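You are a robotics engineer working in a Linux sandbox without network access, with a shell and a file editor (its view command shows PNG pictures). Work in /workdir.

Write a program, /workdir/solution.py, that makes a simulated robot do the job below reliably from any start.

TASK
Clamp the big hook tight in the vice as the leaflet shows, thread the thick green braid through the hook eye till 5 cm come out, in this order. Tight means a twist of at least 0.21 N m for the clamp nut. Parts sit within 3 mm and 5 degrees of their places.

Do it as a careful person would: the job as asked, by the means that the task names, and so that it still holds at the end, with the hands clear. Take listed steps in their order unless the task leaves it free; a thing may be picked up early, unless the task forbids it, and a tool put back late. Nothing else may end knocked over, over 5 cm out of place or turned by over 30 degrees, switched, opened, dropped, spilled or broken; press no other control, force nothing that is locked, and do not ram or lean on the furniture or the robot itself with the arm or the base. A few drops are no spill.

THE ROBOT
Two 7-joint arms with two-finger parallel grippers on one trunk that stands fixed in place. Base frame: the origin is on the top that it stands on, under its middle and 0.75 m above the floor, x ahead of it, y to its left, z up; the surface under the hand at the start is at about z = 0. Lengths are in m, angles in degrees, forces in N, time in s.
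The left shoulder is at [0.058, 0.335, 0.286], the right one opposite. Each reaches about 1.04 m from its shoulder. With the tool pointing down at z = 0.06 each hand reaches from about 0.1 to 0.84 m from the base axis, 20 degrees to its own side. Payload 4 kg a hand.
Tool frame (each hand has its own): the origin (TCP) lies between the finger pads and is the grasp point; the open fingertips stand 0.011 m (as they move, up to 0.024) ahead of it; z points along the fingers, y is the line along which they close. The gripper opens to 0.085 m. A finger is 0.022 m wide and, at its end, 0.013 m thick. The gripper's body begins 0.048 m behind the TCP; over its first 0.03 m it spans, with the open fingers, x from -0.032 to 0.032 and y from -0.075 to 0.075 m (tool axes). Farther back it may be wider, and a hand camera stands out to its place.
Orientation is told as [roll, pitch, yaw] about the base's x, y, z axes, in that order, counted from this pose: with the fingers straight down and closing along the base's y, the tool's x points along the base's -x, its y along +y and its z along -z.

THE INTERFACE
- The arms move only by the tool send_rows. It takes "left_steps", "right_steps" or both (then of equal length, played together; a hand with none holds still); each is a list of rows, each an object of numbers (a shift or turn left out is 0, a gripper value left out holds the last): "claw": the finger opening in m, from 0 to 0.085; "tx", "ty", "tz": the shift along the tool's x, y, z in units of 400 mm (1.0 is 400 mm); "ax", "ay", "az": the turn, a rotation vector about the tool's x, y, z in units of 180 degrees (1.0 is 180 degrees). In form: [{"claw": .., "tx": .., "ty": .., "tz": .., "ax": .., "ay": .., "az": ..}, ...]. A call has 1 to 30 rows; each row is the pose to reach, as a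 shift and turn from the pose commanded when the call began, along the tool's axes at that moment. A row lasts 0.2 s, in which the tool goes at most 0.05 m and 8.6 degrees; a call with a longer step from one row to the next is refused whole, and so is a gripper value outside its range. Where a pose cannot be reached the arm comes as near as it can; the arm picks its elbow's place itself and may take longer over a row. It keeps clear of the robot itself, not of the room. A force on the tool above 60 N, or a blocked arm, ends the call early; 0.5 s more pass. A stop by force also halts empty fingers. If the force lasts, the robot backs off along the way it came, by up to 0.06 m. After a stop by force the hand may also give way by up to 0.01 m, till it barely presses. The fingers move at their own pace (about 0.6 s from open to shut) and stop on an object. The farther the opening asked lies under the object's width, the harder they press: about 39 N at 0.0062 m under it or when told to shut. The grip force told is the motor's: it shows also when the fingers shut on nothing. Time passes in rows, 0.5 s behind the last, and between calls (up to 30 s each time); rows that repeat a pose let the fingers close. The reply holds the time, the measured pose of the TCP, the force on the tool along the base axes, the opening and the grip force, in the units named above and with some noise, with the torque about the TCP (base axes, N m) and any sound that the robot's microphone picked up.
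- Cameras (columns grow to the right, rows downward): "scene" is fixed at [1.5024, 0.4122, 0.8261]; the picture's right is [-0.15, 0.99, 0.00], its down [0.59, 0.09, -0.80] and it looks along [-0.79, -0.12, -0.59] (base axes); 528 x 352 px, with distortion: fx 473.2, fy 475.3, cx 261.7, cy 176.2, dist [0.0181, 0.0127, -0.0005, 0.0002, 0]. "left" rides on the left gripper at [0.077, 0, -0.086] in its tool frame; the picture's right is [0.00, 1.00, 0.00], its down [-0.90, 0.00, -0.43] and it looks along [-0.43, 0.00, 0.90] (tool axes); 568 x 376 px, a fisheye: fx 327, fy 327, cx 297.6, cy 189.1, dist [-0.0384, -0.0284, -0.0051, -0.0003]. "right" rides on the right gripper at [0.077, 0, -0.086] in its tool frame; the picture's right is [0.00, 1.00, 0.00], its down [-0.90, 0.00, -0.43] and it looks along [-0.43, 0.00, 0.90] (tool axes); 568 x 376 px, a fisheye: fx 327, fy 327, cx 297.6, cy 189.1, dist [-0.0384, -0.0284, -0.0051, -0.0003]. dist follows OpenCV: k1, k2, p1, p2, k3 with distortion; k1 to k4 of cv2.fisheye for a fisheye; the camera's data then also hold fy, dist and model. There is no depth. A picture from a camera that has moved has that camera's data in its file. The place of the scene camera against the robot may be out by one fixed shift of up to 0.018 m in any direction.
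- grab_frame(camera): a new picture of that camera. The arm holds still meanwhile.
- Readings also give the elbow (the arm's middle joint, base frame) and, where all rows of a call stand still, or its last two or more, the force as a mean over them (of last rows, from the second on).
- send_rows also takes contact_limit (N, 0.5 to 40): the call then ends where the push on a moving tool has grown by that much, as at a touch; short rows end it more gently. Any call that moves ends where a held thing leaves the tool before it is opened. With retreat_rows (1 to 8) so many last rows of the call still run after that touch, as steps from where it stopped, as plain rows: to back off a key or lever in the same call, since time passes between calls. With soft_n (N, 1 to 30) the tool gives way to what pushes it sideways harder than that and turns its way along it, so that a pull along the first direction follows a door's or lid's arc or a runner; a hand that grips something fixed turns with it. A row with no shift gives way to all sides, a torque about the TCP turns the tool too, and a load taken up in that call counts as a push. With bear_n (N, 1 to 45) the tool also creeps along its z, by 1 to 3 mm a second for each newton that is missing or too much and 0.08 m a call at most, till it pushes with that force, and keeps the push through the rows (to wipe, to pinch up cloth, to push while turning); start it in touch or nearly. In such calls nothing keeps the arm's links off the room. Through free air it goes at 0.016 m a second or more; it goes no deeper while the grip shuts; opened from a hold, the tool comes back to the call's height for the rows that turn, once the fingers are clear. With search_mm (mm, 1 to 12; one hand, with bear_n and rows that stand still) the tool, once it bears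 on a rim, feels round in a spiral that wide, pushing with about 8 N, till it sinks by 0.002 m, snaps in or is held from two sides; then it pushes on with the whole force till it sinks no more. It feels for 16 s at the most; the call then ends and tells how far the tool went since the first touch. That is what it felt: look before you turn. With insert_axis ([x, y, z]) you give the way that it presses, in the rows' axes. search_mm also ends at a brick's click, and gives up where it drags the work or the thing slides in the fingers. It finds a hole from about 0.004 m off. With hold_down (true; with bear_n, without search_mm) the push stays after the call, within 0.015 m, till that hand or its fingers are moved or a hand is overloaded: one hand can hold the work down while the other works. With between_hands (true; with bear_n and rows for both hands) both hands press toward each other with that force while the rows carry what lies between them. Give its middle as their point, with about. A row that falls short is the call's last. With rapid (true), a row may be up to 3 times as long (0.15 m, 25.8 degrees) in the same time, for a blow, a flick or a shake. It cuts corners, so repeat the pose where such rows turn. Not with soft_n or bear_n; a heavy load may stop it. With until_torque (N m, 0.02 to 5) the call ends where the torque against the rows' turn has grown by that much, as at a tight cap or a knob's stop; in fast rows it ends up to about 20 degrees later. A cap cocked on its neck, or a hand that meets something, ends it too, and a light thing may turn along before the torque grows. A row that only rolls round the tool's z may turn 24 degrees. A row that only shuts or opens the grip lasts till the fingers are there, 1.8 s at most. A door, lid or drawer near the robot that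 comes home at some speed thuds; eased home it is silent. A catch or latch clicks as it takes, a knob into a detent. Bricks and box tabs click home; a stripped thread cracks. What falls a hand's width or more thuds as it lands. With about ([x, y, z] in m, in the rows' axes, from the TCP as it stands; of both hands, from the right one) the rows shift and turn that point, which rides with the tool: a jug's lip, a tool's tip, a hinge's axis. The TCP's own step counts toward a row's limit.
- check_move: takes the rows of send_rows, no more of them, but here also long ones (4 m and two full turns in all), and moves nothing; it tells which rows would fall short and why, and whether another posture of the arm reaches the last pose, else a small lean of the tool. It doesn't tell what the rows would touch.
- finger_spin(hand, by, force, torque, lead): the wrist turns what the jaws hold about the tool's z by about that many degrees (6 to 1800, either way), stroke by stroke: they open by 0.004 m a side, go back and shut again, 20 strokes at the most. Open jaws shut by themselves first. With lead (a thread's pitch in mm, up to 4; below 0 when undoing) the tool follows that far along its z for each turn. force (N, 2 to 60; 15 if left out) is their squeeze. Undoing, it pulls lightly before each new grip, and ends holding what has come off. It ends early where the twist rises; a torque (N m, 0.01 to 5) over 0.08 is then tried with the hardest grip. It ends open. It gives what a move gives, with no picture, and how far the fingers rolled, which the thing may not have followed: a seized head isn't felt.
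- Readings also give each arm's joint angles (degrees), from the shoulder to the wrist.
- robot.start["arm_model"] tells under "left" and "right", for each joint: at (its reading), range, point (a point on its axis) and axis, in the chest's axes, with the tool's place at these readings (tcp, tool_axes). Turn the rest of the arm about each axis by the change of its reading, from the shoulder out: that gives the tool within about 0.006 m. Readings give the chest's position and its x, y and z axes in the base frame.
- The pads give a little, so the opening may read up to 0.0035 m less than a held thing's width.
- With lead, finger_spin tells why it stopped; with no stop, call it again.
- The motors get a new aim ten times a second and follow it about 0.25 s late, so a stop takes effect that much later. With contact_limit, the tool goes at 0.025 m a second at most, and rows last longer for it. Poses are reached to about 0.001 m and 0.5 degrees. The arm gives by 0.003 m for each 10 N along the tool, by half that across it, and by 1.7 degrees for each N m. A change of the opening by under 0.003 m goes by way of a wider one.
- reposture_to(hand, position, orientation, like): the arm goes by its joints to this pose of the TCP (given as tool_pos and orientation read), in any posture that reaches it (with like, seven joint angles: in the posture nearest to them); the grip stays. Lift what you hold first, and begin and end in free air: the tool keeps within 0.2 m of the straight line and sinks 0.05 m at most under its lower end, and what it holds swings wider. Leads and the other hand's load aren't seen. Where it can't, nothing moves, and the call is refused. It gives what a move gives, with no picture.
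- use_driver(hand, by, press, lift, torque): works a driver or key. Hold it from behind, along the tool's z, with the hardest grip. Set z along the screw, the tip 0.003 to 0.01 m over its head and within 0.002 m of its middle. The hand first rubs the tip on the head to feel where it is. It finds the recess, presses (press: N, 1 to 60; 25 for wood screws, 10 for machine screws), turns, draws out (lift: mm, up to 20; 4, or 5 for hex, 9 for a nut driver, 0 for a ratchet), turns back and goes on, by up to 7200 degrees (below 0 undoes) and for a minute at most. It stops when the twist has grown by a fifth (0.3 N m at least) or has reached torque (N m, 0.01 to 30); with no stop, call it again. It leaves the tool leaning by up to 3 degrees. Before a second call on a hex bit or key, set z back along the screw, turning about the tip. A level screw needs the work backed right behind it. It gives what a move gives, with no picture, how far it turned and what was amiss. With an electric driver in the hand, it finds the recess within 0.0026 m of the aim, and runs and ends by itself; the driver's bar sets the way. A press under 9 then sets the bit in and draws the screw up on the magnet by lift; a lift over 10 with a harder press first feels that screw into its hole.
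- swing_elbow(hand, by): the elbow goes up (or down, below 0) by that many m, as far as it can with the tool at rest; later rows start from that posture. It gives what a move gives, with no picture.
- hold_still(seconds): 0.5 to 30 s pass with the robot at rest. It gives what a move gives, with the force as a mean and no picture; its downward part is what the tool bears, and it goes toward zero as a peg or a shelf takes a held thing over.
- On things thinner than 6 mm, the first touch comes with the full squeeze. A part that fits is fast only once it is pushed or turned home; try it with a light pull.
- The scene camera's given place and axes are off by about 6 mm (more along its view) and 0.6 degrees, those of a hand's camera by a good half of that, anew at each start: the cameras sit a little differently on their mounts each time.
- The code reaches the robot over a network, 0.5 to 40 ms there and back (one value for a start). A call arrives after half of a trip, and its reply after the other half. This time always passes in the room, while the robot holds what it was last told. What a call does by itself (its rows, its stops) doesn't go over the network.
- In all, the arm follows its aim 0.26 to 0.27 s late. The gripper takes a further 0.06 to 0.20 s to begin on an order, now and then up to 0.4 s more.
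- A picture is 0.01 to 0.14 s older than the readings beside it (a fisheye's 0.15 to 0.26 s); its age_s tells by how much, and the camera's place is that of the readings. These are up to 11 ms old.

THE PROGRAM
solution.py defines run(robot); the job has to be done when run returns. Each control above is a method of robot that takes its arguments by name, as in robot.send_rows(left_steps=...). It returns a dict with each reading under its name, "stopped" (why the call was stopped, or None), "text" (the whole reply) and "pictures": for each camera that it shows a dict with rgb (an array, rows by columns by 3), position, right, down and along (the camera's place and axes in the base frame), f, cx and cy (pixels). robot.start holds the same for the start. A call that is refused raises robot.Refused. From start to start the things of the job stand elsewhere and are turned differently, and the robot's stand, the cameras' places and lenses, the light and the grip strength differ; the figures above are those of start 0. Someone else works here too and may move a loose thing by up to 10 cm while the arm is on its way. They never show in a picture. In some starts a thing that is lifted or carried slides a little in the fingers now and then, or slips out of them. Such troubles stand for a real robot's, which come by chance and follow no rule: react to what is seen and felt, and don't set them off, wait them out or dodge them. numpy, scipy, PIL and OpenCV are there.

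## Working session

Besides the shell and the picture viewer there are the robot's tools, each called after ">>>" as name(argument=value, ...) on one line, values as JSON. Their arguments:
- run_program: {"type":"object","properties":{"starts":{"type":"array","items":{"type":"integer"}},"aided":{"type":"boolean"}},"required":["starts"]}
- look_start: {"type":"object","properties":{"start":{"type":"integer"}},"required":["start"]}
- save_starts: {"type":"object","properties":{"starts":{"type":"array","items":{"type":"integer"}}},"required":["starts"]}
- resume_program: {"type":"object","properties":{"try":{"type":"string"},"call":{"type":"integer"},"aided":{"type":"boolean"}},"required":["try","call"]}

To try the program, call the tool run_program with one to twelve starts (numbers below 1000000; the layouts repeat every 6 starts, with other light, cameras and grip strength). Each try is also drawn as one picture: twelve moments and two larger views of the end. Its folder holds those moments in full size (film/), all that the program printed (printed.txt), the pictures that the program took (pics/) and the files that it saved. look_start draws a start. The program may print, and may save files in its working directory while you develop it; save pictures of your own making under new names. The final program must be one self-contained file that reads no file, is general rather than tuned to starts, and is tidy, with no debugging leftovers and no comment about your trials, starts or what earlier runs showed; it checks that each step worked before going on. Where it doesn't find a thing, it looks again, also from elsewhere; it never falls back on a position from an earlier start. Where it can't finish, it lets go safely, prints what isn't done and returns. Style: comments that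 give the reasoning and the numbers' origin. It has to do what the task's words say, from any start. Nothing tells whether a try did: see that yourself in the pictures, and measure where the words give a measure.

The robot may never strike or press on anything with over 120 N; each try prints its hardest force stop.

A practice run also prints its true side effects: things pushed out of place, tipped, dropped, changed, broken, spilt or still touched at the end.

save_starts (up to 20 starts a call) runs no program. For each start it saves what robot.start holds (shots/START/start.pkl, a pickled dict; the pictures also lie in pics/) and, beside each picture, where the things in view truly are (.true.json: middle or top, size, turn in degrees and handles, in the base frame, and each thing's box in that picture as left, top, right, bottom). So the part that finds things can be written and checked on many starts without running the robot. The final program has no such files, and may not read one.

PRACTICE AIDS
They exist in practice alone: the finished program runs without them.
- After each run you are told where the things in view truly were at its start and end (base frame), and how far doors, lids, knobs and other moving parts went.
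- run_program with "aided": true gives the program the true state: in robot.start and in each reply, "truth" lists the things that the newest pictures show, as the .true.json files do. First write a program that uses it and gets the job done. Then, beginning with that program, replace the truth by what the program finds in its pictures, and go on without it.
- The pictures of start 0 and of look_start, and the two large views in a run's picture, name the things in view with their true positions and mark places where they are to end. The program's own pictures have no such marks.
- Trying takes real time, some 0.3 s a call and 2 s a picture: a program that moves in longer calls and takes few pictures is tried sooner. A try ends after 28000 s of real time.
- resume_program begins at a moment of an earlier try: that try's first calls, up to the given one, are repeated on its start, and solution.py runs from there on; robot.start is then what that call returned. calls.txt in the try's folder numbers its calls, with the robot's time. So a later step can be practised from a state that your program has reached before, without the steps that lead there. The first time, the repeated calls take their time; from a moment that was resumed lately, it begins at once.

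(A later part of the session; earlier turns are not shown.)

```bash
cd /workdir && cat parts/e_hand.py && sed -n 1,330p parts/f_job.py
```

```text
# ---------------------------------------------------------------- the hands

WIDE = 0.085
CLEAR = 0.17        # at this TCP height fingers and load pass 30 mm over the nut on the vice


def straight(start, goal, step, extra_turns):
    """Poses a row apart from start to goal, with so many more full turns about the tool's z."""
    change = start.rot.T @ goal.rot
    swing_axis, swing = np.cross(Z, change[:, 2]), angle_between(Z, change[:, 2])
    roll = bearing((turn(swing_axis, -swing) @ change)[:, 0]) + 360 * extra_turns
    count = int(max(np.linalg.norm(goal.pos - start.pos) / step, np.hypot(swing, roll) / 8)) + 1
    return [Pose(start.pos + part * (goal.pos - start.pos),
                 start.rot @ turn(swing_axis, part * swing) @ turn(Z, part * roll))
            for part in np.arange(1, count + 1) / count]


def hand_gap(tool, opening, points):
    """The least distance from these points to boxes round the gripper."""
    half = opening / 2 / MM
    boxes = np.array([[[-11, -13 - half, -18], [11, 13 + half, 24]],        # fingers
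                      [[-16, -31 - half, -35], [16, 31 + half, -18]],       # their links
                      [[-32, -78, -320], [32, 78, -35]],                    # body
                      [[-57, -48, -174], [100, 48, -85]]]) * MM             # camera
    local = tool.inverse()(points)[:, None]
    return np.linalg.norm(local - np.clip(local, boxes[:, 0], boxes[:, 1]), axis=2).min()


class Hand:
    """One arm with its gripper and its camera."""

    def __init__(self, robot, side, readings):
        """readings is shared by both hands and always holds the newest reply."""
        self.robot, self.side, self.readings = robot, side, readings
        self.model = robot.start["arm_model"][side]
        self.chest = Pose(readings["chest position"], np.transpose(readings["chest axes"]))
        self.shoulder = self.chest(self.model["point"][1])
        picture = robot.start["pictures"][side]
        self.mount, self.gains = self.pose.inverse() @ told_camera(picture), grey_balance(picture["rgb"])

    def reading(self, name):
        return np.array(self.readings[f"{self.side}_{name}"])

    @property
    def pose(self):
        rot = Rotation.from_euler("xyz", self.reading("orientation"), degrees=True).as_matrix()
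        return Pose(self.reading("tool_pos"), rot @ FINGERS_DOWN)

    def call(self, control, **arguments):
        """Use one of the robot's controls; returns why it stopped early, if it did."""
        try:
            self.readings.update(getattr(self.robot, control)(**arguments))
        except self.robot.Refused as refusal:
            raise Trouble(refusal) from refusal
        stopped = self.readings["stopped"]
        if stopped and "left the tool" in stopped:
            raise Slipped(stopped)
        return stopped

    def rows(self, rows, **options):
        return self.call("send_rows", **{self.side + "_steps": rows}, **options)

    def grip(self, opening):
        self.rows([{"claw": float(opening)}])

    def nip(self):
        """Close lightly on the braid; tells whether it is between the fingers.

        Fully shut, they crush and kink it.  1.7 mm is the least opening that does not count as
        shut, and they land up to 1 mm off it; so they try until they feel the 2 mm braid or pass it.
        """
        for _ in range(30):
            self.grip(6.5 * MM)
            self.grip(1.7 * MM)
            self.call("hold_still", seconds=0.6)
            if self.reading("grasp_force") > 1.2:       # empty fingers read up to 0.4 N
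                return True
            if self.reading("width") < 0.9 * MM:
                break
        return False

    def holds(self, part):
        # The pads give, so the opening may read up to 3.5 mm short.
        return -3.5 * MM < self.reading("width") - part.width < 2.5 * MM and self.reading("grasp_force") > 5

    def look(self):
        self.call("hold_still", seconds=0.6)        # the arm and the picture each lag by 0.26 s
        picture = self.robot.grab_frame(camera=self.side)["pictures"][self.side]
        return View(picture, self.pose, self.mount, self.gains)

    def look_twice(self, goal, aside, opening=None):
        """A picture from so far beside the goal, and one from the goal."""
        self.travel(goal @ Pose(aside * Y), opening=opening)
        first = self.look()
        self.move(goal)
        return first, self.look()

    def looking_at(self, point, rot, distance, upward=0.0):
        """The tool's pose that shows a point so many degrees above the picture's middle."""
        return holding(self.mount(turn(X, upward) @ Z * distance), point, rot)

    def reaches(self, tool):
        """The wrist lies 0.31 m behind the TCP and gets 0.735 m from the shoulder."""
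        return np.linalg.norm(tool(-0.31 * Z) - self.shoulder) < 0.725

    def joints_after(self, joints, path):
        """Where the joints stand after a path, by the arm's model."""
        for goal in path:
            for _ in range(3):
                link, axes, points = self.chest, [], []
                for axis, point, angle in zip(self.model["axis"], self.model["point"], joints - self.model["at"]):
                    axes.append(link.rot @ axis)
                    points.append(link(point))
                    link = link @ holding(np.array(point), np.array(point), turn(axis, angle))
                tool = link @ Pose(self.model["tcp"], np.transpose(self.model["tool_axes"]))
                miss = np.r_[goal.pos - tool.pos, Rotation.from_matrix(goal.rot @ tool.rot.T).as_rotvec()]
                slopes = np.hstack([np.cross(axes, tool.pos - np.array(points)), axes]).T
                joints = joints + np.degrees(slopes.T @ np.linalg.solve(slopes @ slopes.T + 1e-4 * np.eye(6), miss))
        return joints

    def plan(self, goals, step):
        """Straight legs through the goals, each rolling the way that the wrist has room for."""
        path, joints = [self.pose], self.reading("joint angles")
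        for goal in goals:
            options = []
            for extra_turns in (0, -1, 1):
                leg = straight(path[-1], goal, step, extra_turns)
                after = self.joints_after(joints, leg)
                options.append((abs(after[6]), extra_turns, leg, after))
                if abs(after[6]) < 168:             # the last joint ends at 175
                    break
            _, _, leg, joints = min(options)
            path += leg
        return path

    def move(self, *goals, opening=None, step=0.035, touch=None):
        """Go through the goals.  With touch (N), stop at a contact and tell whether there was one."""
        path = self.plan(goals, step)
        # Rows count from the call's first pose; 20 of them turn by less than half a turn.
        for first in range(0, len(path) - 1, 20):
            rows = []
            for pose in path[first + 1:first + 21]:
                change = path[first].inverse() @ pose
                numbers = np.r_[change.pos / 0.4, Rotation.from_matrix(change.rot).as_rotvec() / np.pi]
                rows.append(dict(zip(("tx", "ty", "tz", "ax", "ay", "az"), numbers.tolist())))
                if opening is not None:
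                    rows[-1]["claw"] = float(opening)
            stopped = self.rows(rows, **({"contact_limit": touch} if touch else {}))
            if stopped and touch:
                return True
            if stopped:
                raise Trouble(stopped)
            # At the end of its reach the arm falls short without a stop; 25 mm are the least room planned.
            if np.linalg.norm(self.pose.pos - pose.pos) > 0.025:
                raise Trouble(f"the {self.side} hand falls short")
        return False

    def take_posture(self, goal, joints):
        """Go to the goal by the joints, and end in the posture nearest to these angles."""
        angles = Rotation.from_matrix(goal.rot @ FINGERS_DOWN).as_euler("xyz", degrees=True)
        try:
            self.call("reposture_to", hand=self.side, position=goal.pos.tolist(), orientation=angles.tolist(),
                      like=list(joints))
        except Trouble:         # refused, so the posture that the arm has must serve
            self.move(goal)

    def travel(self, goal, opening=None, step=0.035):
        """Up, over and down."""
        here = self.pose
        self.move(here.shifted(max(CLEAR - here.pos[2], 0) * Z), goal.shifted(max(CLEAR - goal.pos[2], 0) * Z),
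                  goal, opening=opening, step=step)

    def settle(self, goal):
        """Take out what is left of a move's error; the joints' play would overshoot a full step."""
        for _ in range(3):
            here = self.pose
            if np.linalg.norm(goal.pos - here.pos) < 0.4 * MM:
                return
            self.move(Pose(here.pos + 0.7 * (goal.pos - here.pos), goal.rot))
        if np.linalg.norm(goal.pos - self.pose.pos) > 2 * MM:
            raise Trouble(f"the {self.side} hand does not get to its place")

    def rise(self, by, opening=None):
        self.move(self.pose.shifted(by * Z), opening=opening, step=0.02)


# ---------------------------------------------------------------- the work place

TRIES = 5
RIGHT_REST = Pose([0.40, -0.25, 0.33], facing(120))
LEFT_REST = Pose([0.60, 0.40, 0.30], facing(-95))
LEFT_READY = Pose([0.46, 0.58, 0.38], facing(180))
# The joints at RIGHT_REST and LEFT_READY with the elbow up.  An arm whose elbow stands out
# to the side runs out of travel in its first joint at the vice.
RIGHT_JOINTS, LEFT_JOINTS = (14, 10, 0, 90, 0, 80, 106), (-20, 25, 20, 70, -10, 85, -140)
# Places to look for the vice from, as x, y and heading, high over all that stands on the table.
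HIGH_LOOKS = ((0.55, 0.42, 160), (0.60, 0.25, 70), (0.55, 0.10, 0), (0.55, 0.58, -90))
# Places to look for loose things from, in the vice's frame: over the board, then round the vice.
LOW_LOOKS = ((0.26, 0.02, 180), (0.24, -0.01, 0), (0.12, -0.03, -45), (0.17, 0.06, 45),
             (0.02, -0.07, -90), (0.36, 0.08, -90))
# Heading, lean and distance of the pictures that calibrate a camera: all round the vice, as far
# as a wrist turns, and from two distances, without which a shift along the view would not show.
ROUND_THE_VICE = ((85, 20, 0.26), (40, 0, 0.21), (0, 25, 0.21), (-45, 0, 0.21),
                  (-90, -25, 0.21), (-90, 10, 0.21), (-140, -25, 0.26))
HOVER = 0.045       # from this far above its grasp a thing is in full view
LOW = 0.065         # at this TCP height a load passes 12 mm over the tallest thing on the board
PINCH = 0.016       # the fingers' opening round the braid


class Bench:
    """The two hands, the vice that they work at, and the ways of looking and taking there."""

    def __init__(self, robot):
        readings = dict(robot.start)
        self.left, self.right = Hand(robot, "left", readings), Hand(robot, "right", readings)
        self.vice = None
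        # Points of what stands high enough to be in a hand's way: the vice's head in its own
        # frame, with the parts that come onto it, and the leaflet in the base frame.
        self.head = grid(*HEAD)
        self.leaflet = None
        self.taken_from = None      # the left hand's pose when it took what it now holds

    @property
    def obstacles(self):
        return np.vstack([self.vice(self.head), self.leaflet])

    def locate_vice(self):
        """Blue things on the floor do not fit two pictures, 6 cm apart, at one place."""
        for x, y, heading in HIGH_LOOKS:
            first, second = map(find_vice, self.left.look_twice(Pose([x, y, 0.33], facing(heading)), -0.06))
            if first and second and np.linalg.norm(first.pos - second.pos) < 0.015:
                return second
        raise Trouble("the vice is not to be seen")

    def follow_vice(self, views):
        """The vice stands loose, so each look at it counts; tells whether it is still about its place."""
        vice, share, _ = fit_shape(views, base_shape, self.vice, (8, 8, 0), (0, 0, 5))
        moved = self.vice.inverse() @ vice
        # Such a fit errs by up to 1 mm and 0.3 degrees, and finds two thirds of the outline.
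        if share > 0.45 and (np.linalg.norm(moved.pos) > 1.3 * MM or abs(moved.yaw) > 0.8):
            self.vice = vice
        return share > 0.45

    def get_bearings(self):
        """Find the vice, and on it how each camera sits."""
        for hand, place, joints in ((self.right, RIGHT_REST, RIGHT_JOINTS), (self.left, LEFT_READY, LEFT_JOINTS)):
            hand.rise(max(0.38 - hand.pose.pos[2], 0))      # going by its joints, it may sink by 5 cm
            hand.take_posture(place, joints)
        self.vice = self.locate_vice()
        # Both hands come and go on the vice's open side, away from the leaflet behind it.
        self.left.move(self.vice @ Pose([0.16, -0.02, 0.32], facing(65)))
        self.vice = self.calibrate(self.left)
        self.left.move(LEFT_REST)
        self.right.move(self.vice @ Pose([-0.08, -0.13, 0.28], facing(75)))
        self.calibrate(self.right)
        self.right.move(self.vice @ Pose([-0.12, -0.24, 0.28], facing(-90)), RIGHT_REST)
        # The leaflet's foot is 7 cm behind the stud, and it leans away by 35 degrees.
        self.leaflet = self.vice(grid([-0.3, 0, 0], [0.07, 0, 0.3], 0.01) @ turn(X, -35).T + 0.07 * Y)

    def calibrate(self, hand):
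        """Correct the hand's camera mount; returns the vice's frame as that camera sees it."""
        views = []
        for shift, round_trip in ((0, ROUND_THE_VICE), (15, ROUND_THE_VICE[::-1])):
            for heading, lean, distance in round_trip:
                rot = self.vice.rot @ facing(heading + shift, lean)
                hand.move(hand.looking_at(self.vice(0.08 * Z), rot, distance))
                views.append(hand.look())
            mount, agreeing = find_mount(views, hand.mount)
            for view in views:
                view.camera = view.tool @ mount
            vice, _, _ = fit_shape(views, base_shape, self.vice, (14, 14, 0), (0, 0, 5))
            vice, share, depth = fit_shape(views, base_shape, vice, (3, 3, 0), (0, 0, 2), depth=4)
            if agreeing > 200 and share > 0.5:
                hand.mount = mount.shifted(depth * mount.rot[:, 2])
                return vice
        raise Trouble(f"the {hand.side} camera's pictures of the vice do not agree")

    def survey(self):
        """Pairs of pictures of the table, 6 cm apart, from one place after the other."""
        for x, y, heading in LOW_LOOKS:
            yield self.left.look_twice(self.vice @ Pose([x, y, 0.21], facing(heading)), -0.06, WIDE)

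    def look_round(self, point, distance):
        """Pictures of a place at the vice from three sides; asked again, from three others."""
        for shift in (0, 20):
            views = []
            for heading, lean in ((0, 0), (-45, -20), (-90, -25)):
                rot = self.vice.rot @ facing(heading + shift, lean)
                self.left.travel(self.left.looking_at(point, rot, distance), opening=WIDE)
                views.append(self.left.look())
            yield views

    def way_in(self, tips, headings, opening, reach, obstacles):
        """The left hand's pose with the fingers' lowest edge at `tips`, or None if there is none.

        The hand leans only as far as the arm's length or the vice demand, on the whole way down.
        """
        for lean in sorted(range(33, -34, -3), key=abs):
            for heading in headings:
                rot = facing(heading, lean)
                tool = holding(reach * Z, tips + 11 * MM * abs(rot[2, 0]) * Z, rot)
                way = [tool.shifted(up * Z) for up in np.linspace(0, CLEAR - tool.pos[2], 6)]
                if self.left.reaches(way[-1]) and all(hand_gap(p, opening, obstacles) > 3 * MM for p in way):
                    return tool
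        return None

    def hover(self, grasp, opening):
        """Two pictures from over a grasp, the first from the side away from the vice if that is in reach."""
        side = np.copysign(0.03, grasp.rot[:, 1] @ (grasp.pos - self.vice.pos))
        if not self.left.reaches(grasp.shifted((CLEAR - grasp.pos[2]) * Z) @ Pose(side * Y)):
            side = -side
        # At least half open, the fingers do not hide what they are to take.
        return self.left.look_twice(grasp.shifted(HOVER * Z), side, max(opening, 0.05))

    def lower_onto(self, grasp, opening, spare):
        """Feel down to a grasp; tells whether the left hand came within `spare` of it."""
        hand, ready = self.left, grasp.shifted(0.025 * Z)
        if not hand.move(ready, opening=opening, step=0.005, touch=5):
            hand.settle(ready)
            hand.move(grasp, step=0.005, touch=5)
        return hand.pose.pos[2] < grasp.pos[2] + spare

    def carry(self, goal):
        """Bring a load to its place over the vice, keeping it low and over free ground on the way.

        The vice's axis runs over the board's free middle, well away from the table's edge.
        The vice and the hook in it need 13 cm of room.
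        """
        here, goal = (self.vice.inverse() @ pose for pose in (self.left.pose, goal))
        run, lane = here.pos[0] - goal.pos[0], Pose([goal.pos[0], goal.pos[1] + 0.01, LOW], goal.rot)
        if run > 0.16:
            way = [Pose([*here.pos[:2], LOW], here.rot), Pose(lane.pos + max(run - 0.05, 0.16) * X, here.rot),
                   lane.shifted(0.16 * X), goal.shifted(0.13 * X)]
        else:
            way = [Pose([*here.pos[:2], goal.pos[2]], here.rot)]
        self.left.move(*(self.vice @ pose for pose in way + [goal]), step=0.025)

    def shift(self, goal):
        """Take a load to a place over the board, going high only where the vice is in the way."""
        hand, obstacles = self.left, self.obstacles
        up = hand.pose.shifted(max(goal.pos[2] - hand.pose.pos[2], 0) * Z)
        if all(hand_gap(pose, hand.reading("width"), obstacles) > 0.015 for pose in hand.plan([up, goal], 0.02)):
            hand.move(up, goal, step=0.02)
        else:
            hand.travel(goal, step=0.025)

    def let_go(self):
        self.left.grip(min(self.left.reading("width") + 0.016, WIDE))
        self.taken_from = None
        self.left.rise(0.05)

    def put_back(self):
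        """Lay what the left hand holds where it was taken from."""
        try:
            self.left.travel(self.taken_from.shifted(0.025 * Z), step=0.025)
            self.left.move(self.taken_from, step=0.005, touch=4)
        except Slipped:
            pass
        self.let_go()

    def rest_right(self):
        """Let the right hand go, and take it out by the vice's open side."""
        if self.right.reading("width") < PINCH / 2:
            self.right.grip(PINCH)
            self.right.move(self.right.pose.shifted(self.vice.rot @ [-0.005, -0.03, 0.005]), step=0.02)
        if np.linalg.norm(self.right.pose.pos - RIGHT_REST.pos) > 0.02:
            self.right.move(self.right.pose.shifted(self.vice.rot @ [-0.04, -0.07, 0.08]), RIGHT_REST)

    def clear_hands(self):
        """Leave both hands open, empty and away from the work."""
        try:
            if self.vice:
                self.rest_right()
            if self.taken_from:
                self.put_back()
            self.left.travel(LEFT_REST, opening=WIDE)
        except Slipped:         # braid that clung to a pad has come off
            self.clear_hands()


# ---------------------------------------------------------------- clamping the hook

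TORQUE = 0.3        # N m; 0.21 are asked, and the reading's noise is 0.02
PITCH = 1.25        # mm, of the M8 stud


class Clamping:
    """Hook, disc and nut onto the vice, in the leaflet's order."""

    def __init__(self, bench):
        self.bench, self.hand = bench, bench.left
        self.home = None        # the hook's pose on its two rests, which stand at x = -5 and 45 mm

    def search(self, part):
        """Where a part lies.  Its print on the leaflet does not fit both pictures at one place."""
        best, best_share = None, 0.35
        for views in self.bench.survey():
            for guess in part.guesses(views[1]):
                pose, share = part.fit_lying(views, guess)
                if share > best_share and -0.006 < pose.pos[2] < 0.035:
                    best, best_share = pose, share
            if best_share > 0.5:
                break
        if not best:
            raise Trouble(f"the {part.name} is not to be found")
        self.home = self.home or best
        return best

    def grasp(self, part, pose, attempt):
        """The hand's pose for taking a part.  The fingers come down on a rest only if they must."""
        rests = self.home([[x, y, -5 * MM] for x in (-5 * MM, 45 * MM) for y in np.linspace(-0.029, 0.029, 9)])
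        for obstacles in (np.vstack([self.bench.obstacles, rests]), self.bench.obstacles):
            for tips, headings in part.grasps(pose, self.hand.shoulder, attempt):
                tool = self.bench.way_in(tips, headings, part.opening, part.reach, obstacles)
                if tool:
                    return tool
        raise Trouble(f"the hand cannot get at the {part.name}")

    def pick(self, part, pose, attempt):
        """Take a part; returns its pose in the tool's frame, or None if it was not got."""
        hand = self.hand
        # It may have been moved meanwhile, so only the close pictures count.
        pose, share = part.fit_lying(self.bench.hover(self.grasp(part, pose, attempt), part.opening), pose)
        if share < 0.45:
            return None
        # The ground may stop the fingers up to 6 mm early; the part's top would stop them at 10 mm.
        if self.bench.lower_onto(self.grasp(part, pose, attempt), part.opening, spare=7 * MM):
            hand.grip(0)
            if hand.holds(part):
                self.bench.taken_from = hand.pose
                return part.in_fingers(hand.pose.inverse() @ pose)
            hand.grip(part.opening)
        hand.rise(HOVER)
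        return None

    def set_down(self, part, held):
        """Lay the held part where it can be taken properly: the hook on its rests, the others on the board's middle."""
        middle = Pose([*self.home([0.095, 0.055, 0])[:2], BOARD_TOP], turn(Z, self.home.yaw - 90))
        goal = (self.home if part is HOOK else middle) @ held.inverse()
        self.bench.shift(goal.shifted(0.03 * Z))
        self.hand.move(goal, step=0.005, touch=4)
        self.bench.let_go()

    def put(self, part, held):
        """Lower the held part onto its seat; tells whether it got there."""
        hand, bench = self.hand, self.bench
        above = Pose((STUD_TOP + 0.014) * Z, part.seat.rot)
        bench.carry(bench.vice @ above @ held.inverse())
        for _ in range(3):
            view = hand.look()
            if not hand.holds(part):
                raise Slipped()
            if not bench.follow_vice([view]):
                bench.vice = bench.locate_vice()
                hand.travel(bench.vice @ above @ held.inverse(), step=0.025)
                continue
            # The part may have slid in the fingers on the way, or on the try before.
            pose, share = part.fit_held(view, view.tool @ held)
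            if share > 0.35:
                held = view.tool.inverse() @ pose
            high, over, goal = (bench.vice @ place @ held.inverse() for place in (
                above, part.seat.shifted((part.entry + 6 * MM) * Z), part.seat.shifted(-5 * MM * Z)))
            hand.move(high, over, step=0.01)
            hand.settle(over)
            for _ in range(3):
                free = hand.reading("contact_force")
                hand.move(goal, step=0.003, touch=4)
                if hand.pose.pos[2] < goal.pos[2] + 8 * MM:
                    return True
                # A chamfer pushes the part the way it has to go: follow, by the arm's give and more.
                aside = 0.6 * MM * unit((hand.reading("contact_force") - free) * [1, 1, 0])
                goal = goal.shifted(aside)
                hand.move(hand.pose.shifted(aside + 2 * MM * Z))
            hand.move(high, step=0.01)
        return False

    def inspect(self, part):
        """The part's pose on the vice, or None if it is not there."""
        for views in self.bench.look_round(self.bench.vice([0.02, -0.01, 0.085]), 0.2):
            self.bench.follow_vice(views)
            pose, share = part.fit_seated(views, self.bench.vice @ part.seat)
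            if share > 0.4:
                return pose
        return None

    def mount(self, part):
        """Bring a part to its seat, however often it has to be taken up; returns its pose there."""
        pose, attempt = None, 0
        for _ in range(2 * TRIES):
            try:
                held = self.pick(part, pose or self.search(part), attempt)
                pose, attempt = None, 1 if held else attempt + 1
                if not held:
                    continue
                awkward = (self.hand.pose @ held).slant > ASLANT or abs(held(part.grip)[0]) > 0.012
                if awkward or not self.put(part, held):
                    self.set_down(part, held)
                    continue
            except Slipped:
                print(f"The {part.name} slipped out of the fingers.")
            self.bench.let_go()
            pose = self.inspect(part)
            if pose:
                off = (self.bench.vice @ part.seat).inverse() @ pose
                # The task allows 3 mm and 5 degrees.
                if np.linalg.norm(off.pos) < 2.7 * MM and max(abs(off.yaw), off.slant) < 4:
                    self.bench.head = np.vstack([self.bench.head, part.seat(part.body)])
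                    return pose
        raise Trouble(f"the {part.name} is not in its place")

    def resists(self):
        """Turn the nut on in small steps with the hardest grip; tells whether it bears the full twist."""
        self.hand.grip(0)
        for _ in range(20):
            self.hand.rows([{"az": 1.5 / 180}])
            if self.hand.holds(NUT) and self.hand.reading("wrist_torque")[2] > TORQUE:
```

```bash
cd /workdir && sed -n 330,650p parts/f_job.py
```

```text
            if self.hand.holds(NUT) and self.hand.reading("wrist_torque")[2] > TORQUE:
                return True
        return False

    def tighten(self):
        """Put the nut on and spin it down; it is tight when it lies on the disc and resists."""
        hand, nut = self.hand, self.mount(NUT)
        for _ in range(3):
            vice = self.bench.vice
            # The fingertips stay 5 mm above the nut's foot, and so above the disc.
            grasp = holding(NUT.reach * Z, vice((nut.pos[2] + 5 * MM) * Z), vice.rot @ facing(-45))
            hand.travel(grasp.shifted(0.025 * Z), opening=NUT.opening)
            if not self.bench.lower_onto(grasp, NUT.opening, spare=3 * MM):
                raise Trouble("the fingers do not get round the nut")
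            hand.settle(grasp)
            # The nut has 8 mm, or 6.4 turns, to go, and each stroke loses a little.
            for _ in range(4):
                if hand.call("finger_spin", hand=hand.side, by=1080, force=15, torque=TORQUE, lead=PITCH):
                    break
            hand.move(Pose(hand.pose.pos, grasp.rot))       # back to where the wrist has room
            firm = self.resists()
            self.bench.let_go()
            nut = self.inspect(NUT)
            if not nut:
                raise Trouble("the nut is no longer on the stud")
            if firm and nut.pos[2] < DISC.seat.pos[2] + DISC.height + 2 * MM:
                return
        raise Trouble("the nut does not come tight")


# ---------------------------------------------------------------- threading the braid

# The hands' axes at the eye, in the vice's frame; the braid goes through toward -y.  The left
# hand leans back, against the stub's droop, and tips away from the nut.  The right one comes from
# the side with its camera below, and stands up near the table; it tips toward its shoulder, for reach.
FEEDING = turn(Y, 10) @ facing(-90, 20)
DRAWING = turn(Z, -10) @ turn(Y, -20) @ facing(-90, -60)
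LAYING = turn(Z, -10) @ turn(Y, -10) @ facing(-90, -32)
OUTLET = np.array([11 * MM, 0, 14.5 * MM])      # where the braid leaves the left fingers
INLET = np.array([-6 * MM, 0, TIP])             # where it enters the right ones
GRIP_AT = 34 * MM       # this far from the tip, the fingers fit between the braid's two rests
DEPTH = 8 * MM          # of the braid between the pads; the rests leave 13 mm under it
DRAWN = 0.08            # with so much out, the tip reaches the vice's base and cannot run back
ENOUGH = 0.055          # 5 cm are asked; the pictures may err by 3 mm


def raised(end):
    """Whether an end lies nearer to the height of the rests than to that of the board."""
    return bool(along(end, np.linspace(0, GRIP_AT))[:, 2].mean() > (BOARD_TOP + REST_TOP) / 2 + MM)


class Threading:
    """The left hand pushes a short stub of braid through the eye, the right one pulls it on."""

    def __init__(self, bench):
        self.bench, self.left, self.right = bench, bench.left, bench.right
        self.eye = self.out = self.steel = None
        self.rests = None       # a frame on the braid's rests: z along the fingers, x toward the tip
        self.tried = []         # the tips of the ends that the hand has gone for

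    def find_eye(self):
        guess = self.bench.vice @ HOOK.seat @ Pose(EYE)
        for views in self.bench.look_round(guess.pos, 0.175):
            pose, share, _ = fit_shape(views, about(EYE, eye_shape), guess, (4, 4, 3), (0, 3, 3))
            if share > 0.4:
                self.eye, self.out = Pose(pose.pos, guess.rot), -guess.rot[:, 1]
                self.steel = self.eye(HOOK.body - EYE)
                return
        raise Trouble("the hook's eye is not in its place")

    def grip_at(self, end):
        """How far from its tip an end is taken.  One that has to go onto the rests first needs no stub."""
        return GRIP_AT if not self.rests or (raised(end) and length(end) > GRIP_AT + 0.015) else 0.014

    def grasp(self, end):
        """The left hand's pose for taking an end, the camera over the tip, or None."""
        if length(end) < self.grip_at(end) + 0.005:
            return None
        before, place, behind = along(end, self.grip_at(end) + np.array([-0.01, 0, 0.01]))
        return self.bench.way_in(place - DEPTH * Z, [bearing(before - behind)], 0.012, TIP, self.bench.obstacles)

    def search(self):
        """An end of the braid that can be taken: a raised one first, else the one tried least."""
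        def rank(end):
            tries = sum(np.linalg.norm(end[0] - tip) < 0.02 for tip in self.tried)
            return tries - 3 * (raised(end) and self.grip_at(end) == GRIP_AT), -length(end)

        def on_ground(tip, view):
            """An end is taken from the board, or from as low as the table: never from another thing's top."""
            return -0.012 < tip[2] < (0.035 if on_wood(view, tip + circle(0.012, 0)[0]).mean() > 0.5 else 0.016)

        for views in self.bench.survey():
            ends = [end for end in ends_in_space(*views) if on_ground(end[0], views[1]) and self.grasp(end)]
            if ends:
                return min(ends, key=rank)
        raise Trouble("no end of the braid can be got at")

    def note_rests(self, end):
        """An end that is raised when the braid is first seen lies on its rests."""
        if not self.tried and raised(end) and self.grip_at(end) == GRIP_AT:
            self.rests = Pose([*along(end, GRIP_AT)[:2], REST_TOP + MM], self.grasp(end).rot)

    def pick(self, seen):
        """Take an end with the left hand.

        Returns where in the tool's frame the braid's point at GRIP_AT then is, or None.
        """
        self.note_rests(seen)
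        first, second = self.bench.hover(self.grasp(seen), 0.012)
        # From afar a glint on the braid can pass for its tip, so the true tip may lie farther on.
        onward = seen[0] + np.linspace(0, 0.06)[:, None] * unit(seen[0] - along(seen, 0.02))
        end = max((end for end in ends_in_space(second, first)
                   if np.linalg.norm(end[0] - onward, axis=1).min() < 0.02 and self.grasp(end)),
                  key=length, default=None)
        if end is not None:
            self.note_rests(end)
        self.tried.append(seen[0])
        if end is None or not self.bench.lower_onto(self.grasp(end), 0.012, spare=DEPTH + 5 * MM):
            self.left.rise(HOVER)
            return None
        level = min(self.left.pose.inverse()(along(end, self.grip_at(end)))[2], TIP - MM)
        # The fingertips' very edge holds only under the full squeeze.
        if level > TIP - DEPTH / 2 or not self.left.nip():
            self.left.grip(0)
        self.bench.taken_from = self.left.pose
        return np.array([self.grip_at(end) - GRIP_AT, 0, level])

    def lay_on_rests(self, held):
        """Drag the end onto its rests from behind, so that the braid trails straight, and let go."""
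        hand, goal = self.left, self.rests @ Pose(-held)
        behind, over = (goal @ Pose(-back * X - 0.018 * Z) for back in (0.09, 0))
        self.bench.shift(behind)
        hand.move(over, step=0.015)
        hand.move(goal, step=0.005, touch=4)
        self.bench.let_go()

    def measure_stub(self):
        """The braid that stands out of the left fingers, tip first, in the tool's frame, or None.

        The left camera sees it from above and the right one from the side.
        """
        vice = self.bench.vice
        show = holding(OUTLET, vice([0.19, 0.02, 0.15]), vice.rot @ turn(Z, 45) @ FEEDING)
        self.left.travel(show, step=0.025)
        for rot in (facing(55, 65), facing(50, 52)):
            watch = self.right.looking_at(show(OUTLET + 0.012 * X), vice.rot @ rot, 0.14, upward=20)
            away = (watch @ Pose(-0.1 * Z)).shifted(0.05 * Z)
            self.right.move(away, watch, opening=PINCH)
            top, side = self.left.look(), self.right.look()
            self.right.move(away)
            for end in ends_in_space(top, side):
                stub = top.tool.inverse()(end)
                # It begins between the pads, at whatever depth they hold it.
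                if stub[0, 0] > OUTLET[0] + 6 * MM and np.all(np.abs(stub[-1] - OUTLET) < [0.007, 0.004, 0.014]):
                    return stub
        return None

    def way_through(self, stub):
        """The left hand's poses that bring one point of the stub after the other to the eye's middle.

        There are none for a stub that is too short, too long or too crooked.
        """
        ahead = unit(stub[0] - along(stub, 14 * MM))
        rot = self.eye.rot @ FEEDING
        # The eye takes a stub that is 20 degrees askew; the hand turns for what is more.
        askew = bearing(self.eye.rot.T @ rot @ ahead) + 90
        rot = turn(Z, np.clip(askew, -20, 20) - askew) @ rot
        poses = [holding(point, self.eye.pos, rot) for point in along(stub, np.arange(0, length(stub), MM))]
        poses = [pose for pose in poses if hand_gap(pose, 0, self.steel) > 3.5 * MM]
        # The right fingers need 12 mm of it; a 10 mm eye of 3 mm wire is shut to it beyond 50 degrees.
        if not 12 < len(poses) < 40 or angle_between(rot @ ahead, self.out) > 50:
            return []
        return [holding(stub[0] + 8 * MM * ahead, self.eye.pos, rot)] + poses[::-3][::-1]

    def feed(self, stub, way):
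        """Push the stub through the eye; tells whether it passed."""
        hand = self.left
        hand.move(way[0].shifted(0.04 * Z - 0.015 * self.out), step=0.025)
        hand.move(way[0], step=0.015)
        hand.settle(way[0])
        hand.move(*way[1:], touch=3)
        # A stub that has met the ring, or slid in the fingers, misses its place by 3 mm, or 9 pixels.
        view = hand.look()
        tip = view.project(way[-1](stub[0]))
        return any(np.linalg.norm(line[0] - tip) < 9 for line in braid_ends(view))

    def pinch(self, end):
        """Take as much of the end with the right fingers as they can get.

        Returns how far from the tip they hold it, or None if they have missed it.
        """
        hand, rot, options = self.right, self.eye.rot @ DRAWING, []
        depths = np.arange(0, min(length(end), 0.045), MM)
        points = along(end, depths)
        for depth, point in zip(depths, points):
            for inset in (0, 4 * MM, 8 * MM):
                tool = holding(INLET - inset * Z, point, rot)
                local = tool.inverse()(points)
                between = (np.abs(local[:, 0]) < 10 * MM) & (local[:, 2] < TIP - MM)
                # Lower than 3 cm under the eye, the camera would meet the table.
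                if between.any() and (point - self.eye.pos) @ self.out > 0 and point[2] > self.eye.pos[2] - 0.03:
                    tool = tool @ Pose(local[between, 1].mean() * Y)
                    if hand_gap(tool, PINCH, self.steel) > 3.5 * MM:
                        options.append((between.sum(), depth, inset, tool))
        if not options:
            return None
        _, depth, _, tool = max(options)
        ready = tool.shifted(0.03 * self.out)
        hand.move(ready.shifted(0.08 * self.out + 0.1 * Z), ready.shifted(0.04 * self.out + 0.02 * Z), ready,
                  opening=PINCH)
        hand.settle(ready)
        hand.move(tool, step=0.005, touch=3)
        if hand.nip():
            return depth
        self.bench.rest_right()
        return None

    def hand_over(self):
        """Get the braid from the left hand through the eye into the right one.

        Returns how far from the tip that holds it, or None if the left hand still has it.
        """
        for _ in range(3):
            stub = self.measure_stub()
            way = [] if stub is None else self.way_through(stub)
            if not way:
                return None
            depth = self.pinch(self.left.pose(stub)) if self.feed(stub, way) else None
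            if depth is not None:
                self.left.grip(PINCH)
                self.bench.taken_from = None
                self.left.move(self.left.pose @ Pose(-0.04 * Z), step=0.02)
                return depth
            self.left.move(self.left.pose.shifted(-0.03 * self.out), step=0.01)
        return None

    def draw(self, depth):
        """Pull the braid out, and bring the end down before letting go, so that it does not swing back."""
        span = DRAWN - depth
        level, down = (span * turn(X, degrees) @ -Y for degrees in (18, 53))
        if not self.right.move(holding(INLET, self.eye(level), self.eye.rot @ DRAWING), step=0.005, touch=8):
            self.right.move(holding(INLET, self.eye(0.96 * down), self.eye.rot @ LAYING), step=0.01)

    def end_through_eye(self):
        """The end that hangs out of the eye, tip first, or None."""
        opening = self.eye(grid([-3 * MM, -MM, -5 * MM], [3 * MM, MM, 0], 0.5 * MM))
        for views in self.bench.look_round(self.eye(-0.025 * Z), 0.2):
            maps = [cv2.dilate(braid_strength(view), np.ones((3, 3), np.uint8)) for view in views]

            def green(points):
                return np.array([view.sample(chart, view.project(points)) > 0 for view, chart in zip(views, maps)])

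            ends = [end[(end - self.eye.pos) @ self.out > 0] for i, j in ((2, 1), (2, 0), (1, 0))
                    for end in ends_in_space(views[i], views[j]) if (end[0] - self.eye.pos) @ self.out > 3 * MM]
            # Two pictures may agree on a line by chance, but not three.
            ends = [end for end in ends if np.linalg.norm(end - self.eye.pos, axis=1).min() < 0.02
                    and green(end).all(axis=0).mean() > 0.8]
            # The first picture shows the eye edge-on, the others show whether the braid is inside it.
            if ends and green(opening)[1:].all(axis=0).any():
                return max(ends, key=lambda end: np.linalg.norm(end[0] - self.eye.pos))
        return None

    def bring_end(self):
        """Get an end through the eye into the right hand; returns how far from the tip that holds it."""
        held = self.pick(self.search())
        if held is None:
            return None
        # Taken from flat ground the braid creeps out of the fingertips, so it goes by way of its rests.
        ready = held[0] == 0 and held[2] <= TIP - DEPTH / 2
        from_tip = self.hand_over() if ready or not self.rests else None
        if from_tip is None:
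            self.bench.rest_right()
            if self.rests:
                self.lay_on_rests(held)
            else:
                self.bench.put_back()
        return from_tip

    def thread(self):
        self.find_eye()
        end, unseen = None, False       # what hangs out of the eye, and whether that may have changed
        for _ in range(3 * TRIES):
            try:
                if unseen:
                    self.bench.let_go()
                    self.bench.rest_right()
                    end, unseen = self.end_through_eye(), False
                if end is not None and np.linalg.norm(end[0] - self.eye.pos) > ENOUGH:
                    return
                from_tip = self.bring_end() if end is None else self.pinch(end)
                if from_tip is not None:
                    self.draw(from_tip)
                unseen = from_tip is not None or end is not None
            except Slipped:
                print("The braid slipped out of the fingers.")
                unseen = True
        raise Trouble("the braid does not stay in the eye")


def run(robot):
    bench = Bench(robot)
    clamping = Clamping(bench)
    steps = [("finding the vice", bench.get_bearings),
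             ("laying the hook in the vice", lambda: clamping.mount(HOOK)),
             ("putting the disc on", lambda: clamping.mount(DISC)),
             ("tightening the nut", clamping.tighten),
             ("threading the braid", Threading(bench).thread)]
    try:
        while steps:
            steps[0][1]()
            del steps[0]
        print("The hook is clamped tight and the braid hangs through its eye.")
    except Trouble as trouble:
        print(f"Not done: {', '.join(name for name, _ in steps)} ({trouble}).")
    try:
        bench.clear_hands()
    except Trouble as trouble:
        print(f"The hands are not clear ({trouble}).")
```

```bash
cd /workdir && cat dev/off.py dev/hooks.py dev/t44.py dev/t51.py dev/t52.py dev/chk.py dev/t40.py; ls runs | tail -5; ls runs/044* | head -30
```

```text
import sys,pickle,time,glob,os
exec(''.join(open(f'/workdir/parts/{n}.py').read() for n in('a_head','b_vision','c_find','d_braid','e_hand','f_job')))
np.set_printoptions(precision=2,suppress=True,linewidth=200)
import functools
@functools.cache
def GAINS(run,side):
    f=f'/workdir/runs/{run}/pics/000_{side}.png'
    return grey_balance(cv2.imread(f)[:,:,::-1]) if os.path.exists(f) else np.ones(3,np.float32)
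def V(run,n,mount=None):
    f=glob.glob(f'/workdir/runs/{run}/{n}*.pkl')[0]; p=pickle.load(open(f,'rb')); tool=Pose(p['p'],p['R'])
    mount=mount or (Pose(*p['mount']) if 'mount' in p else tool.inverse()@told_camera(p)); v=View(p,tool,mount,GAINS(run,'left' if os.path.basename(f).split('_')[0][-1]=='l' else 'right')); v.mount=mount; v.truth=p['truth']; v.name=run[4:]+' '+os.path.basename(f)[:-4]
    v.vice=p.get('vice') and Pose(*p['vice']); v.eye=p.get('eye') and Pose(*p['eye']); return v
def VS(run,key): return [V(run,os.path.basename(f)[:-4]) for f in sorted(glob.glob(f'/workdir/runs/{run}/*{key}*.pkl'),key=lambda f:int(os.path.basename(f).split('_')[0][:-1]))]
def TR(v,name):
    for t in v.truth or []:
        if t['name']==name: return t
def overlay(v,shape,pose,sc=3,pad=25,size=None):
    P,N,C=shape(pose.inverse()(v.camera.pos)); return marks(v,pose(P),sc,pad,size)
def marks(v,P,sc=3,pad=25,size=None):
    px=v.project(P); px=px[v.sees(px)]
    if not len(px): return np.zeros((10,10,3),np.uint8)
    a=np.maximum(px.min(0)-pad,0).astype(int); b=(px.max(0)+pad).astype(int)
    im=v.rgb[a[1]:b[1],a[0]:b[0],::-1]
    if size: sc=size/max(im.shape[:2])
    im=cv2.resize(np.ascontiguousarray(im),None,fx=sc,fy=sc,interpolation=cv2.INTER_CUBIC)
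    for q in (px-a+0.5)*sc-0.5: cv2.circle(im,tuple(np.rint(q).astype(int).tolist()),1,(255,0,255),-1)
    cv2.putText(im,getattr(v,'name',''),(2,12),0,0.45,(0,255,255),1)
    return im
def plain(v,sc=1):
    im=cv2.resize(v.rgb[:,:,::-1].copy(),None,fx=sc,fy=sc,interpolation=cv2.INTER_AREA); cv2.putText(im,v.name,(2,12),0,0.45,(0,255,255),1); return im
def draw(v,lines=None):
    im=plain(v); im[braid_strength(v)>0]=(0,255,255)
    for l in (braid_ends(v) if lines is None else lines):
        cv2.polylines(im,[np.rint(l).astype(np.int32)],False,(0,0,255),1); cv2.circle(im,tuple(np.rint(l[0]).astype(int).tolist()),5,(255,0,255),1)
    return im
def sheet(ims,cols,out='/workdir/v/a.png'):
    h=max(i.shape[0] for i in ims); w=max(i.shape[1] for i in ims)
    ims=[cv2.copyMakeBorder(i,0,h-i.shape[0],0,w-i.shape[1],0) for i in ims]
    while len(ims)%cols: ims.append(np.zeros_like(ims[0]))
    cv2.imwrite(out,np.vstack([np.hstack(ims[i:i+cols]) for i in range(0,len(ims),cols)]))


# ======== development hooks (not part of the final program)
import pickle, traceback, sys, time
np.set_printoptions(precision=2, suppress=True, linewidth=220)
LOG = open('log.txt', 'w'); STATE = {'n': 0, 'truth': {}, 'bench': None, 'thr': None, 'calls': 0}
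CLASSES = (Bench, Clamping, Threading)
def log(*a): print(*a, file=LOG); LOG.flush()
def caller():
    f = sys._getframe(2); names = []
    while f:
        if isinstance(f.f_locals.get('self'), CLASSES) and f.f_code.co_name != 'w': names.append(f.f_code.co_name)
        f = f.f_back
    names = [n for n in names if n not in ('look_round', 'hover', 'lower_onto', '<listcomp>')]
    return names[0] if names else '?'
def vf(p):
    j = STATE['bench']
    return (j.vice.inverse()(p) if j and j.vice else np.array(p)) * 1e3
_call = Hand.call
def wcall(self, control, **k):
    try: return _call(self, control, **k)
    finally:
        r = self.readings; STATE['calls'] += 1; s = r['stopped']
        if sys._getframe(1).f_code.co_name == 'nip': STATE.setdefault('nip', []).append('%.1f/%.1f' % (self.reading('width') * 1e3, self.reading('grasp_force')))
        elif sys._getframe(3).f_code.co_name == 'nip': pass
        elif control != 'hold_still' or caller() in ('tighten',):
            extra = [l for l in r['text'].split('\n') if any(w in l for w in ('sound', 'heard', 'thud', 'crack', 'click', 'out of reach', 'short'))]
            log('  #%d' % STATE['calls'], caller(), self.side[0], control[:6], r['clock'], vf(self.pose.pos), self.reading('orientation'), 'F', self.reading('contact_force'), 'T', self.reading('wrist_torque'), 'w', self.reading('width'), self.reading('grasp_force'), 'q', self.reading('joint angles').round().astype(int).tolist(), (s or '').replace('stopped in ', '')[:75], ' '.join(extra)[:80])
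Hand.call = wcall
_nip = Hand.nip
def wnip(self):
    STATE['nip'] = []; r = _nip(self); log('STEP nip', self.side, r, *STATE['nip']); return r
Hand.nip = wnip
def wlook(self):
    self.call("hold_still", seconds=0.6)
    rep = self.robot.grab_frame(camera=self.side); pic = dict(rep["pictures"][self.side]); STATE['calls'] += 1
    v = View(pic, self.pose, self.mount, self.gains); STATE['n'] += 1; v.name = '%02d%s_%s' % (STATE['n'], self.side[0], caller())
    pic.update(p=v.tool.pos, R=v.tool.rot, truth=rep.get('truth'), mount=(self.mount.pos, self.mount.rot), width=self.reading('width'))
    j = STATE['bench']; t = STATE['thr']; eye = t and t.eye; pic['vice'] = j.vice and (j.vice.pos, j.vice.rot); pic['eye'] = eye and (eye.pos, eye.rot)
    pickle.dump(pic, open(v.name + '.pkl', 'wb')); v.truth = {t['name']: t for t in rep.get('truth') or []}; STATE['truth'] = v.truth
    b = v.truth.get('thick green braid')
    log(' pic', v.name, '#%d' % STATE['calls'], *([eye.inverse()(np.array(b['corners'][:-1])).__mul__(1e3).round().astype(int).tolist()] if b and eye and 'corners' in b else []))
    return v
Hand.look = wlook
def true_pose(part):
    t = STATE['truth'].get(part.name)
    if not t: return None
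    return holding(np.array([0.0323, -0.0005, 0]) if part is HOOK else part.height / 2 * Z, np.array(t['centre']), turn(Z, t['yaw'])), t['tilt']
for cls in (Round, Hook):
    for name in ('fit_lying', 'fit_held', 'fit_seated'):
        def wrap(f, name):
            def w(self, views, guess):
                p, sh = f(self, views, guess); t = true_pose(self); d = guess.inverse() @ p
                log(' FIT', name, self.name, 'share %.2f' % sh, 'at', vf(p.pos), 'moved', d.pos * 1e3, 'tilt %.1f' % angle_between(p.rot[:, 2], Z), 'yaw %.1f' % p.yaw, *(('err', (p.pos - t[0].pos) * 1e3, 'true tilt', t[1]) if t else ()))
                return p, sh
            return w
        setattr(cls, name, wrap(getattr(cls, name), name))
_fm = find_mount
def find_mount(views, told):
    m, n = _fm(views, told); log(' MOUNT', n, told.inverse()(m.pos) * 1e3); return m, n
def brief(r):
    if isinstance(r, Pose): return 'Pose%s yaw %.1f' % (r.pos * 1e3, r.yaw)
    if isinstance(r, np.ndarray) and r.ndim == 2:
        t = STATE['thr']; q = t.eye.inverse()(r) if t and t.eye and np.linalg.norm(r[0]) > 0.2 else r
        return 'line %s .. %s len %.1f' % (q[0] * 1e3, q[-1] * 1e3, length(r) * 1e3)
    if isinstance(r, (tuple, list)): return len(r)
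    return str(r)[:60]
for cls in CLASSES:
    for name in [n for n in vars(cls) if n not in ('survey', 'look_round', 'way_in', 'grasp', 'hover', 'obstacles', 'grip_at', 'note_rests') and callable(getattr(cls, n))]:
        def wrap(f, name):
            def w(self, *a, **k):
                if isinstance(self, Bench): STATE['bench'] = self
                if isinstance(self, Threading): STATE['thr'] = self
                try: r = f(self, *a, **k)
                except Exception as e: log('STEP', name, 'RAISED', repr(e)[:150]); raise
                if name != '__init__': log('STEP', name, getattr(a[0], 'name', '') if a else '', '->', brief(r), '#%d' % STATE['calls'])
                if name in ('get_bearings', 'mount'): save_state()
                return r
            return w
        setattr(cls, name, wrap(getattr(cls, name), name))
def save_state():
    j = STATE['bench']
    pickle.dump({'mounts': [(h.mount.pos, h.mount.rot) for h in (j.left, j.right)], 'vice': j.vice and (j.vice.pos, j.vice.rot), 'model': {h.side: h.model for h in (j.left, j.right)}, 'obstacles': j.leaflet is not None and j.obstacles}, open('state.pkl', 'wb'))
_run = run
def run(robot):
    try: _run(robot)
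    except Exception: traceback.print_exc(limit=-3); traceback.print_exc(file=LOG)
    save_state()
exec(open('/workdir/dev/off.py').read())
runs=[os.path.basename(d) for d in sorted(glob.glob('/workdir/runs/03[01]_*'))]
def res(run):
    out=[]; S=VS(run,'survey')
    if len(S)<8: return ''
    S=S[-8:] if run[-3:]=='106' else S[:2]+S[2:4]+S[-4:]
    for k,part in ((1,DISC),(2,NUT)):
        r=[part.fit_lying(S[2*k:2*k+2],g) for g in part.guesses(S[2*k+1])]; out.append(','.join('%.2f'%s for p,s in r))
    out.append(str([int(length(e)*1e3) for e in ends_in_space(*S[-2:])]))
    P=VS(run,'l_pick')[-2:]; out.append(str([int(length(e)*1e3) for e in ends_in_space(P[1],P[0])]))
    M=VS(run,'measure')[-2:]; out.append(str([int(length(e)*1e3) for e in ends_in_space(*M)]))
    E=VS(run,'end_through')[-3:]; out.append(str([max([int(length(e)*1e3) for e in ends_in_space(E[i],E[j])] or [0]) for i,j in ((2,1),(2,0),(1,0))]))
    return ' '.join(out).replace(', ',',')
G=GAINS
for run in runs:
    GAINS=lambda r,s:np.ones(3,np.float32); a=res(run); GAINS=G; b=res(run)
    if a: print(run[-3:],a,'\n  ->',b)
exec(open('/workdir/dev/off.py').read())
S=VS('044_start328','survey'); ims=[]; N=np.array([0.798,0.39,0.028])
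for v in S[5::2]:
    px=v.project(N)
    if not v.sees(px): continue
    P=N+circle(0.01,0)[0]; print(v.name,np.median(v.sample(v.smooth,v.project(P)),0),np.percentile(v.colour_at(RED,P),[10,50,90]),[(s*1e3).round() for m,s,a in Plan(v,BOARD_TOP+NUT.height).blobs(RED,0.62,50,3000)])
    ims.append(marks(v,N+np.array([[0.03,0.03,0],[-0.03,-0.03,0]]),size=300))
sheet(ims,6)
exec(open('/workdir/dev/off.py').read())
r='044_start341'; S=VS(r,'survey'); E=VS(r,'end_through'); P=VS(r,'l_pick')
print([v.name[9:12] for v in S[6:16]],[v.name[9:12] for v in P[6:10]],[v.name[9:12] for v in E])
sheet([draw(S[6]),draw(S[7]),draw(P[9]),draw(E[0]),draw(E[1]),draw(E[2]),draw(E[3]),draw(E[4]),draw(E[5])],3)
exec(open('/workdir/dev/off.py').read())
import re
ims=[]
for d in sorted(glob.glob('/workdir/runs/%s_*'%sys.argv[1])):
    run=os.path.basename(d); L=open(d+'/log.txt').read().split('\n')
    T=[re.search(r'T \[(.*?)\]',l).group(1).split()[2] for l in L if ' resists ' in l and l.startswith('  #')]
    E=[l for l in L if 'STEP end_through_eye' in l]; n=lambda k:sum(l.startswith('STEP '+k) for l in L)
    print(run,'twist',T[-4:],len(T),'|',E[-1][24:70] if E else None,'| picks',n('pick'),'feeds',n('feed'),'pinch',n('pinch'),'stub',n('measure_stub'),'short',sum('reach' in l or 'short' in l for l in L))
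    V_=VS(run,'end_through_eye')
    if V_: v=V_[-1]; ims.append(marks(v,v.eye([[0,0,0],[0,-0.05,-0.07],[0,0.04,-0.05]]),pad=45,size=400))
sheet(ims,3)
exec(open('/workdir/dev/off.py').read())
import json
np.set_printoptions(precision=2,suppress=True,linewidth=200)
def SV(k,side='left'):
    s=pickle.load(open(f'/workdir/shots/{k}/start.pkl','rb')); p=s['pictures'][side]
    tool=Pose(s[side+'_tool_pos'],Rotation.from_euler('xyz',s[side+'_orientation'],degrees=True).as_matrix()@FINGERS_DOWN)
    v=View(p,tool,tool.inverse()@told_camera(p),grey_balance(p['rgb'])); v.name=str(k)
    t=json.load(open(f'/workdir/shots/{k}/pics/000_scene.true.json')); v.truth=t if isinstance(t,list) else t.get('things',t)
    return v
KS=sorted(int(f.split('/')[-2]) for f in glob.glob('/workdir/shots/*/start.pkl'))
def col(v,P):
    px=v.project(P); px=px[v.sees(px)]
    if len(px)<3: return np.full(3,np.nan)
    c=np.log(np.median(v.sample(v.smooth,px),axis=0)+8); return np.array([c[0]-c[1],c[1]-c[2],np.exp(c.mean())-8])
def greyworld(v):
    l=np.log(v.smooth[::3,::3].reshape(-1,3)+8); l=l[(l.min(1)>np.log(8+25))&(l.max(1)<np.log(8+240))]; c=np.c_[l[:,0]-l[:,1],l[:,1]-l[:,2]]; m=np.zeros(2)
    for g in (0.3,0.15,0.15): m=np.median(c[np.linalg.norm(c-m,axis=1)<g],axis=0)
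    return m
if __name__=='__main__':
  rows={}
  for k in KS:
    v=SV(k); h=TR(v,'big hook'); H=Pose(h['centre'],turn(Z,h['yaw'])); vice=Pose([0.462,0.145,0],turn(Z,45))
    d={'wood':col(v,H(grid([0.0,0.05,-0.014],[0.12,0.11,-0.014],0.01))),'scale':col(v,np.array(TR(v,'kitchen scale')['centre'])+grid([-0.04,-0.04,0.009],[0.04,0.04,0.009],0.01)),
       'table':col(v,vice(grid([0.125,0.0,0],[0.145,0.1,0],0.01))),'vice':col(v,vice(grid([0.07,-0.03,0.012],[0.1,0.03,0.012],0.01))),
       'nut':col(v,np.array(TR(v,'clamp nut')['centre'])+circle(0.009,0.009)[0]),'disc':col(v,np.array(TR(v,'clamp disc')['centre'])+circle(0.013,0.006)[0]),'grey':np.r_[greyworld(v),0]}
    for n in d: rows.setdefault(n,[]).append(d[n])
  for n in rows:
    a=np.array(rows[n]); print(n,'min',np.nanmin(a,0),'med',np.nanmedian(a,0),'max',np.nanmax(a,0),'sd',np.nanstd(a,0))
  for ref in ('scale','table','grey'):
    for n in ('wood','vice','table','scale'):
        a=np.array(rows[n])-np.array(rows[ref]); print(n,'-',ref,'med',np.nanmedian(a,0)[:2],'sd',np.nanstd(a,0)[:2],'min',np.nanmin(a,0)[:2],'max',np.nanmax(a,0)[:2])
  a=np.array(rows['scale']); w=np.array(rows['wood']); o=np.argsort(a[:,0]+a[:,1])
  for i in list(o[:8])+list(o[-6:]): print(KS[i],a[i],w[i])
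  o=np.argsort(w[:,2]); print('dark',[(KS[i],int(w[i,2])) for i in o[:6]],'bright',[(KS[i],int(w[i,2])) for i in o[-6:]])
  o=np.argsort(a[:,0]-a[:,1]); print('green',[(KS[i],round(a[i,1]-a[i,0],2)) for i in o[:5]],'magenta',[(KS[i],round(a[i,1]-a[i,0],2)) for i in o[-5:]])
044_start125
044_start126
044_start127
044_start328
044_start341
runs/044_start118:
01l_locate_vice.pkl
02l_locate_vice.pkl
03l_calibrate.pkl
04l_calibrate.pkl
05l_calibrate.pkl
06l_calibrate.pkl
07l_calibrate.pkl
08l_calibrate.pkl
09l_calibrate.pkl
10r_calibrate.pkl
11r_calibrate.pkl
12r_calibrate.pkl
13r_calibrate.pkl
14r_calibrate.pkl
15r_calibrate.pkl
16r_calibrate.pkl
17l_survey.pkl
18l_survey.pkl
19l_pick.pkl
20l_pick.pkl
21l_put.pkl
22l_inspect.pkl
23l_inspect.pkl
24l_inspect.pkl
25l_survey.pkl
26l_survey.pkl
27l_pick.pkl
28l_pick.pkl
29l_put.pkl
```

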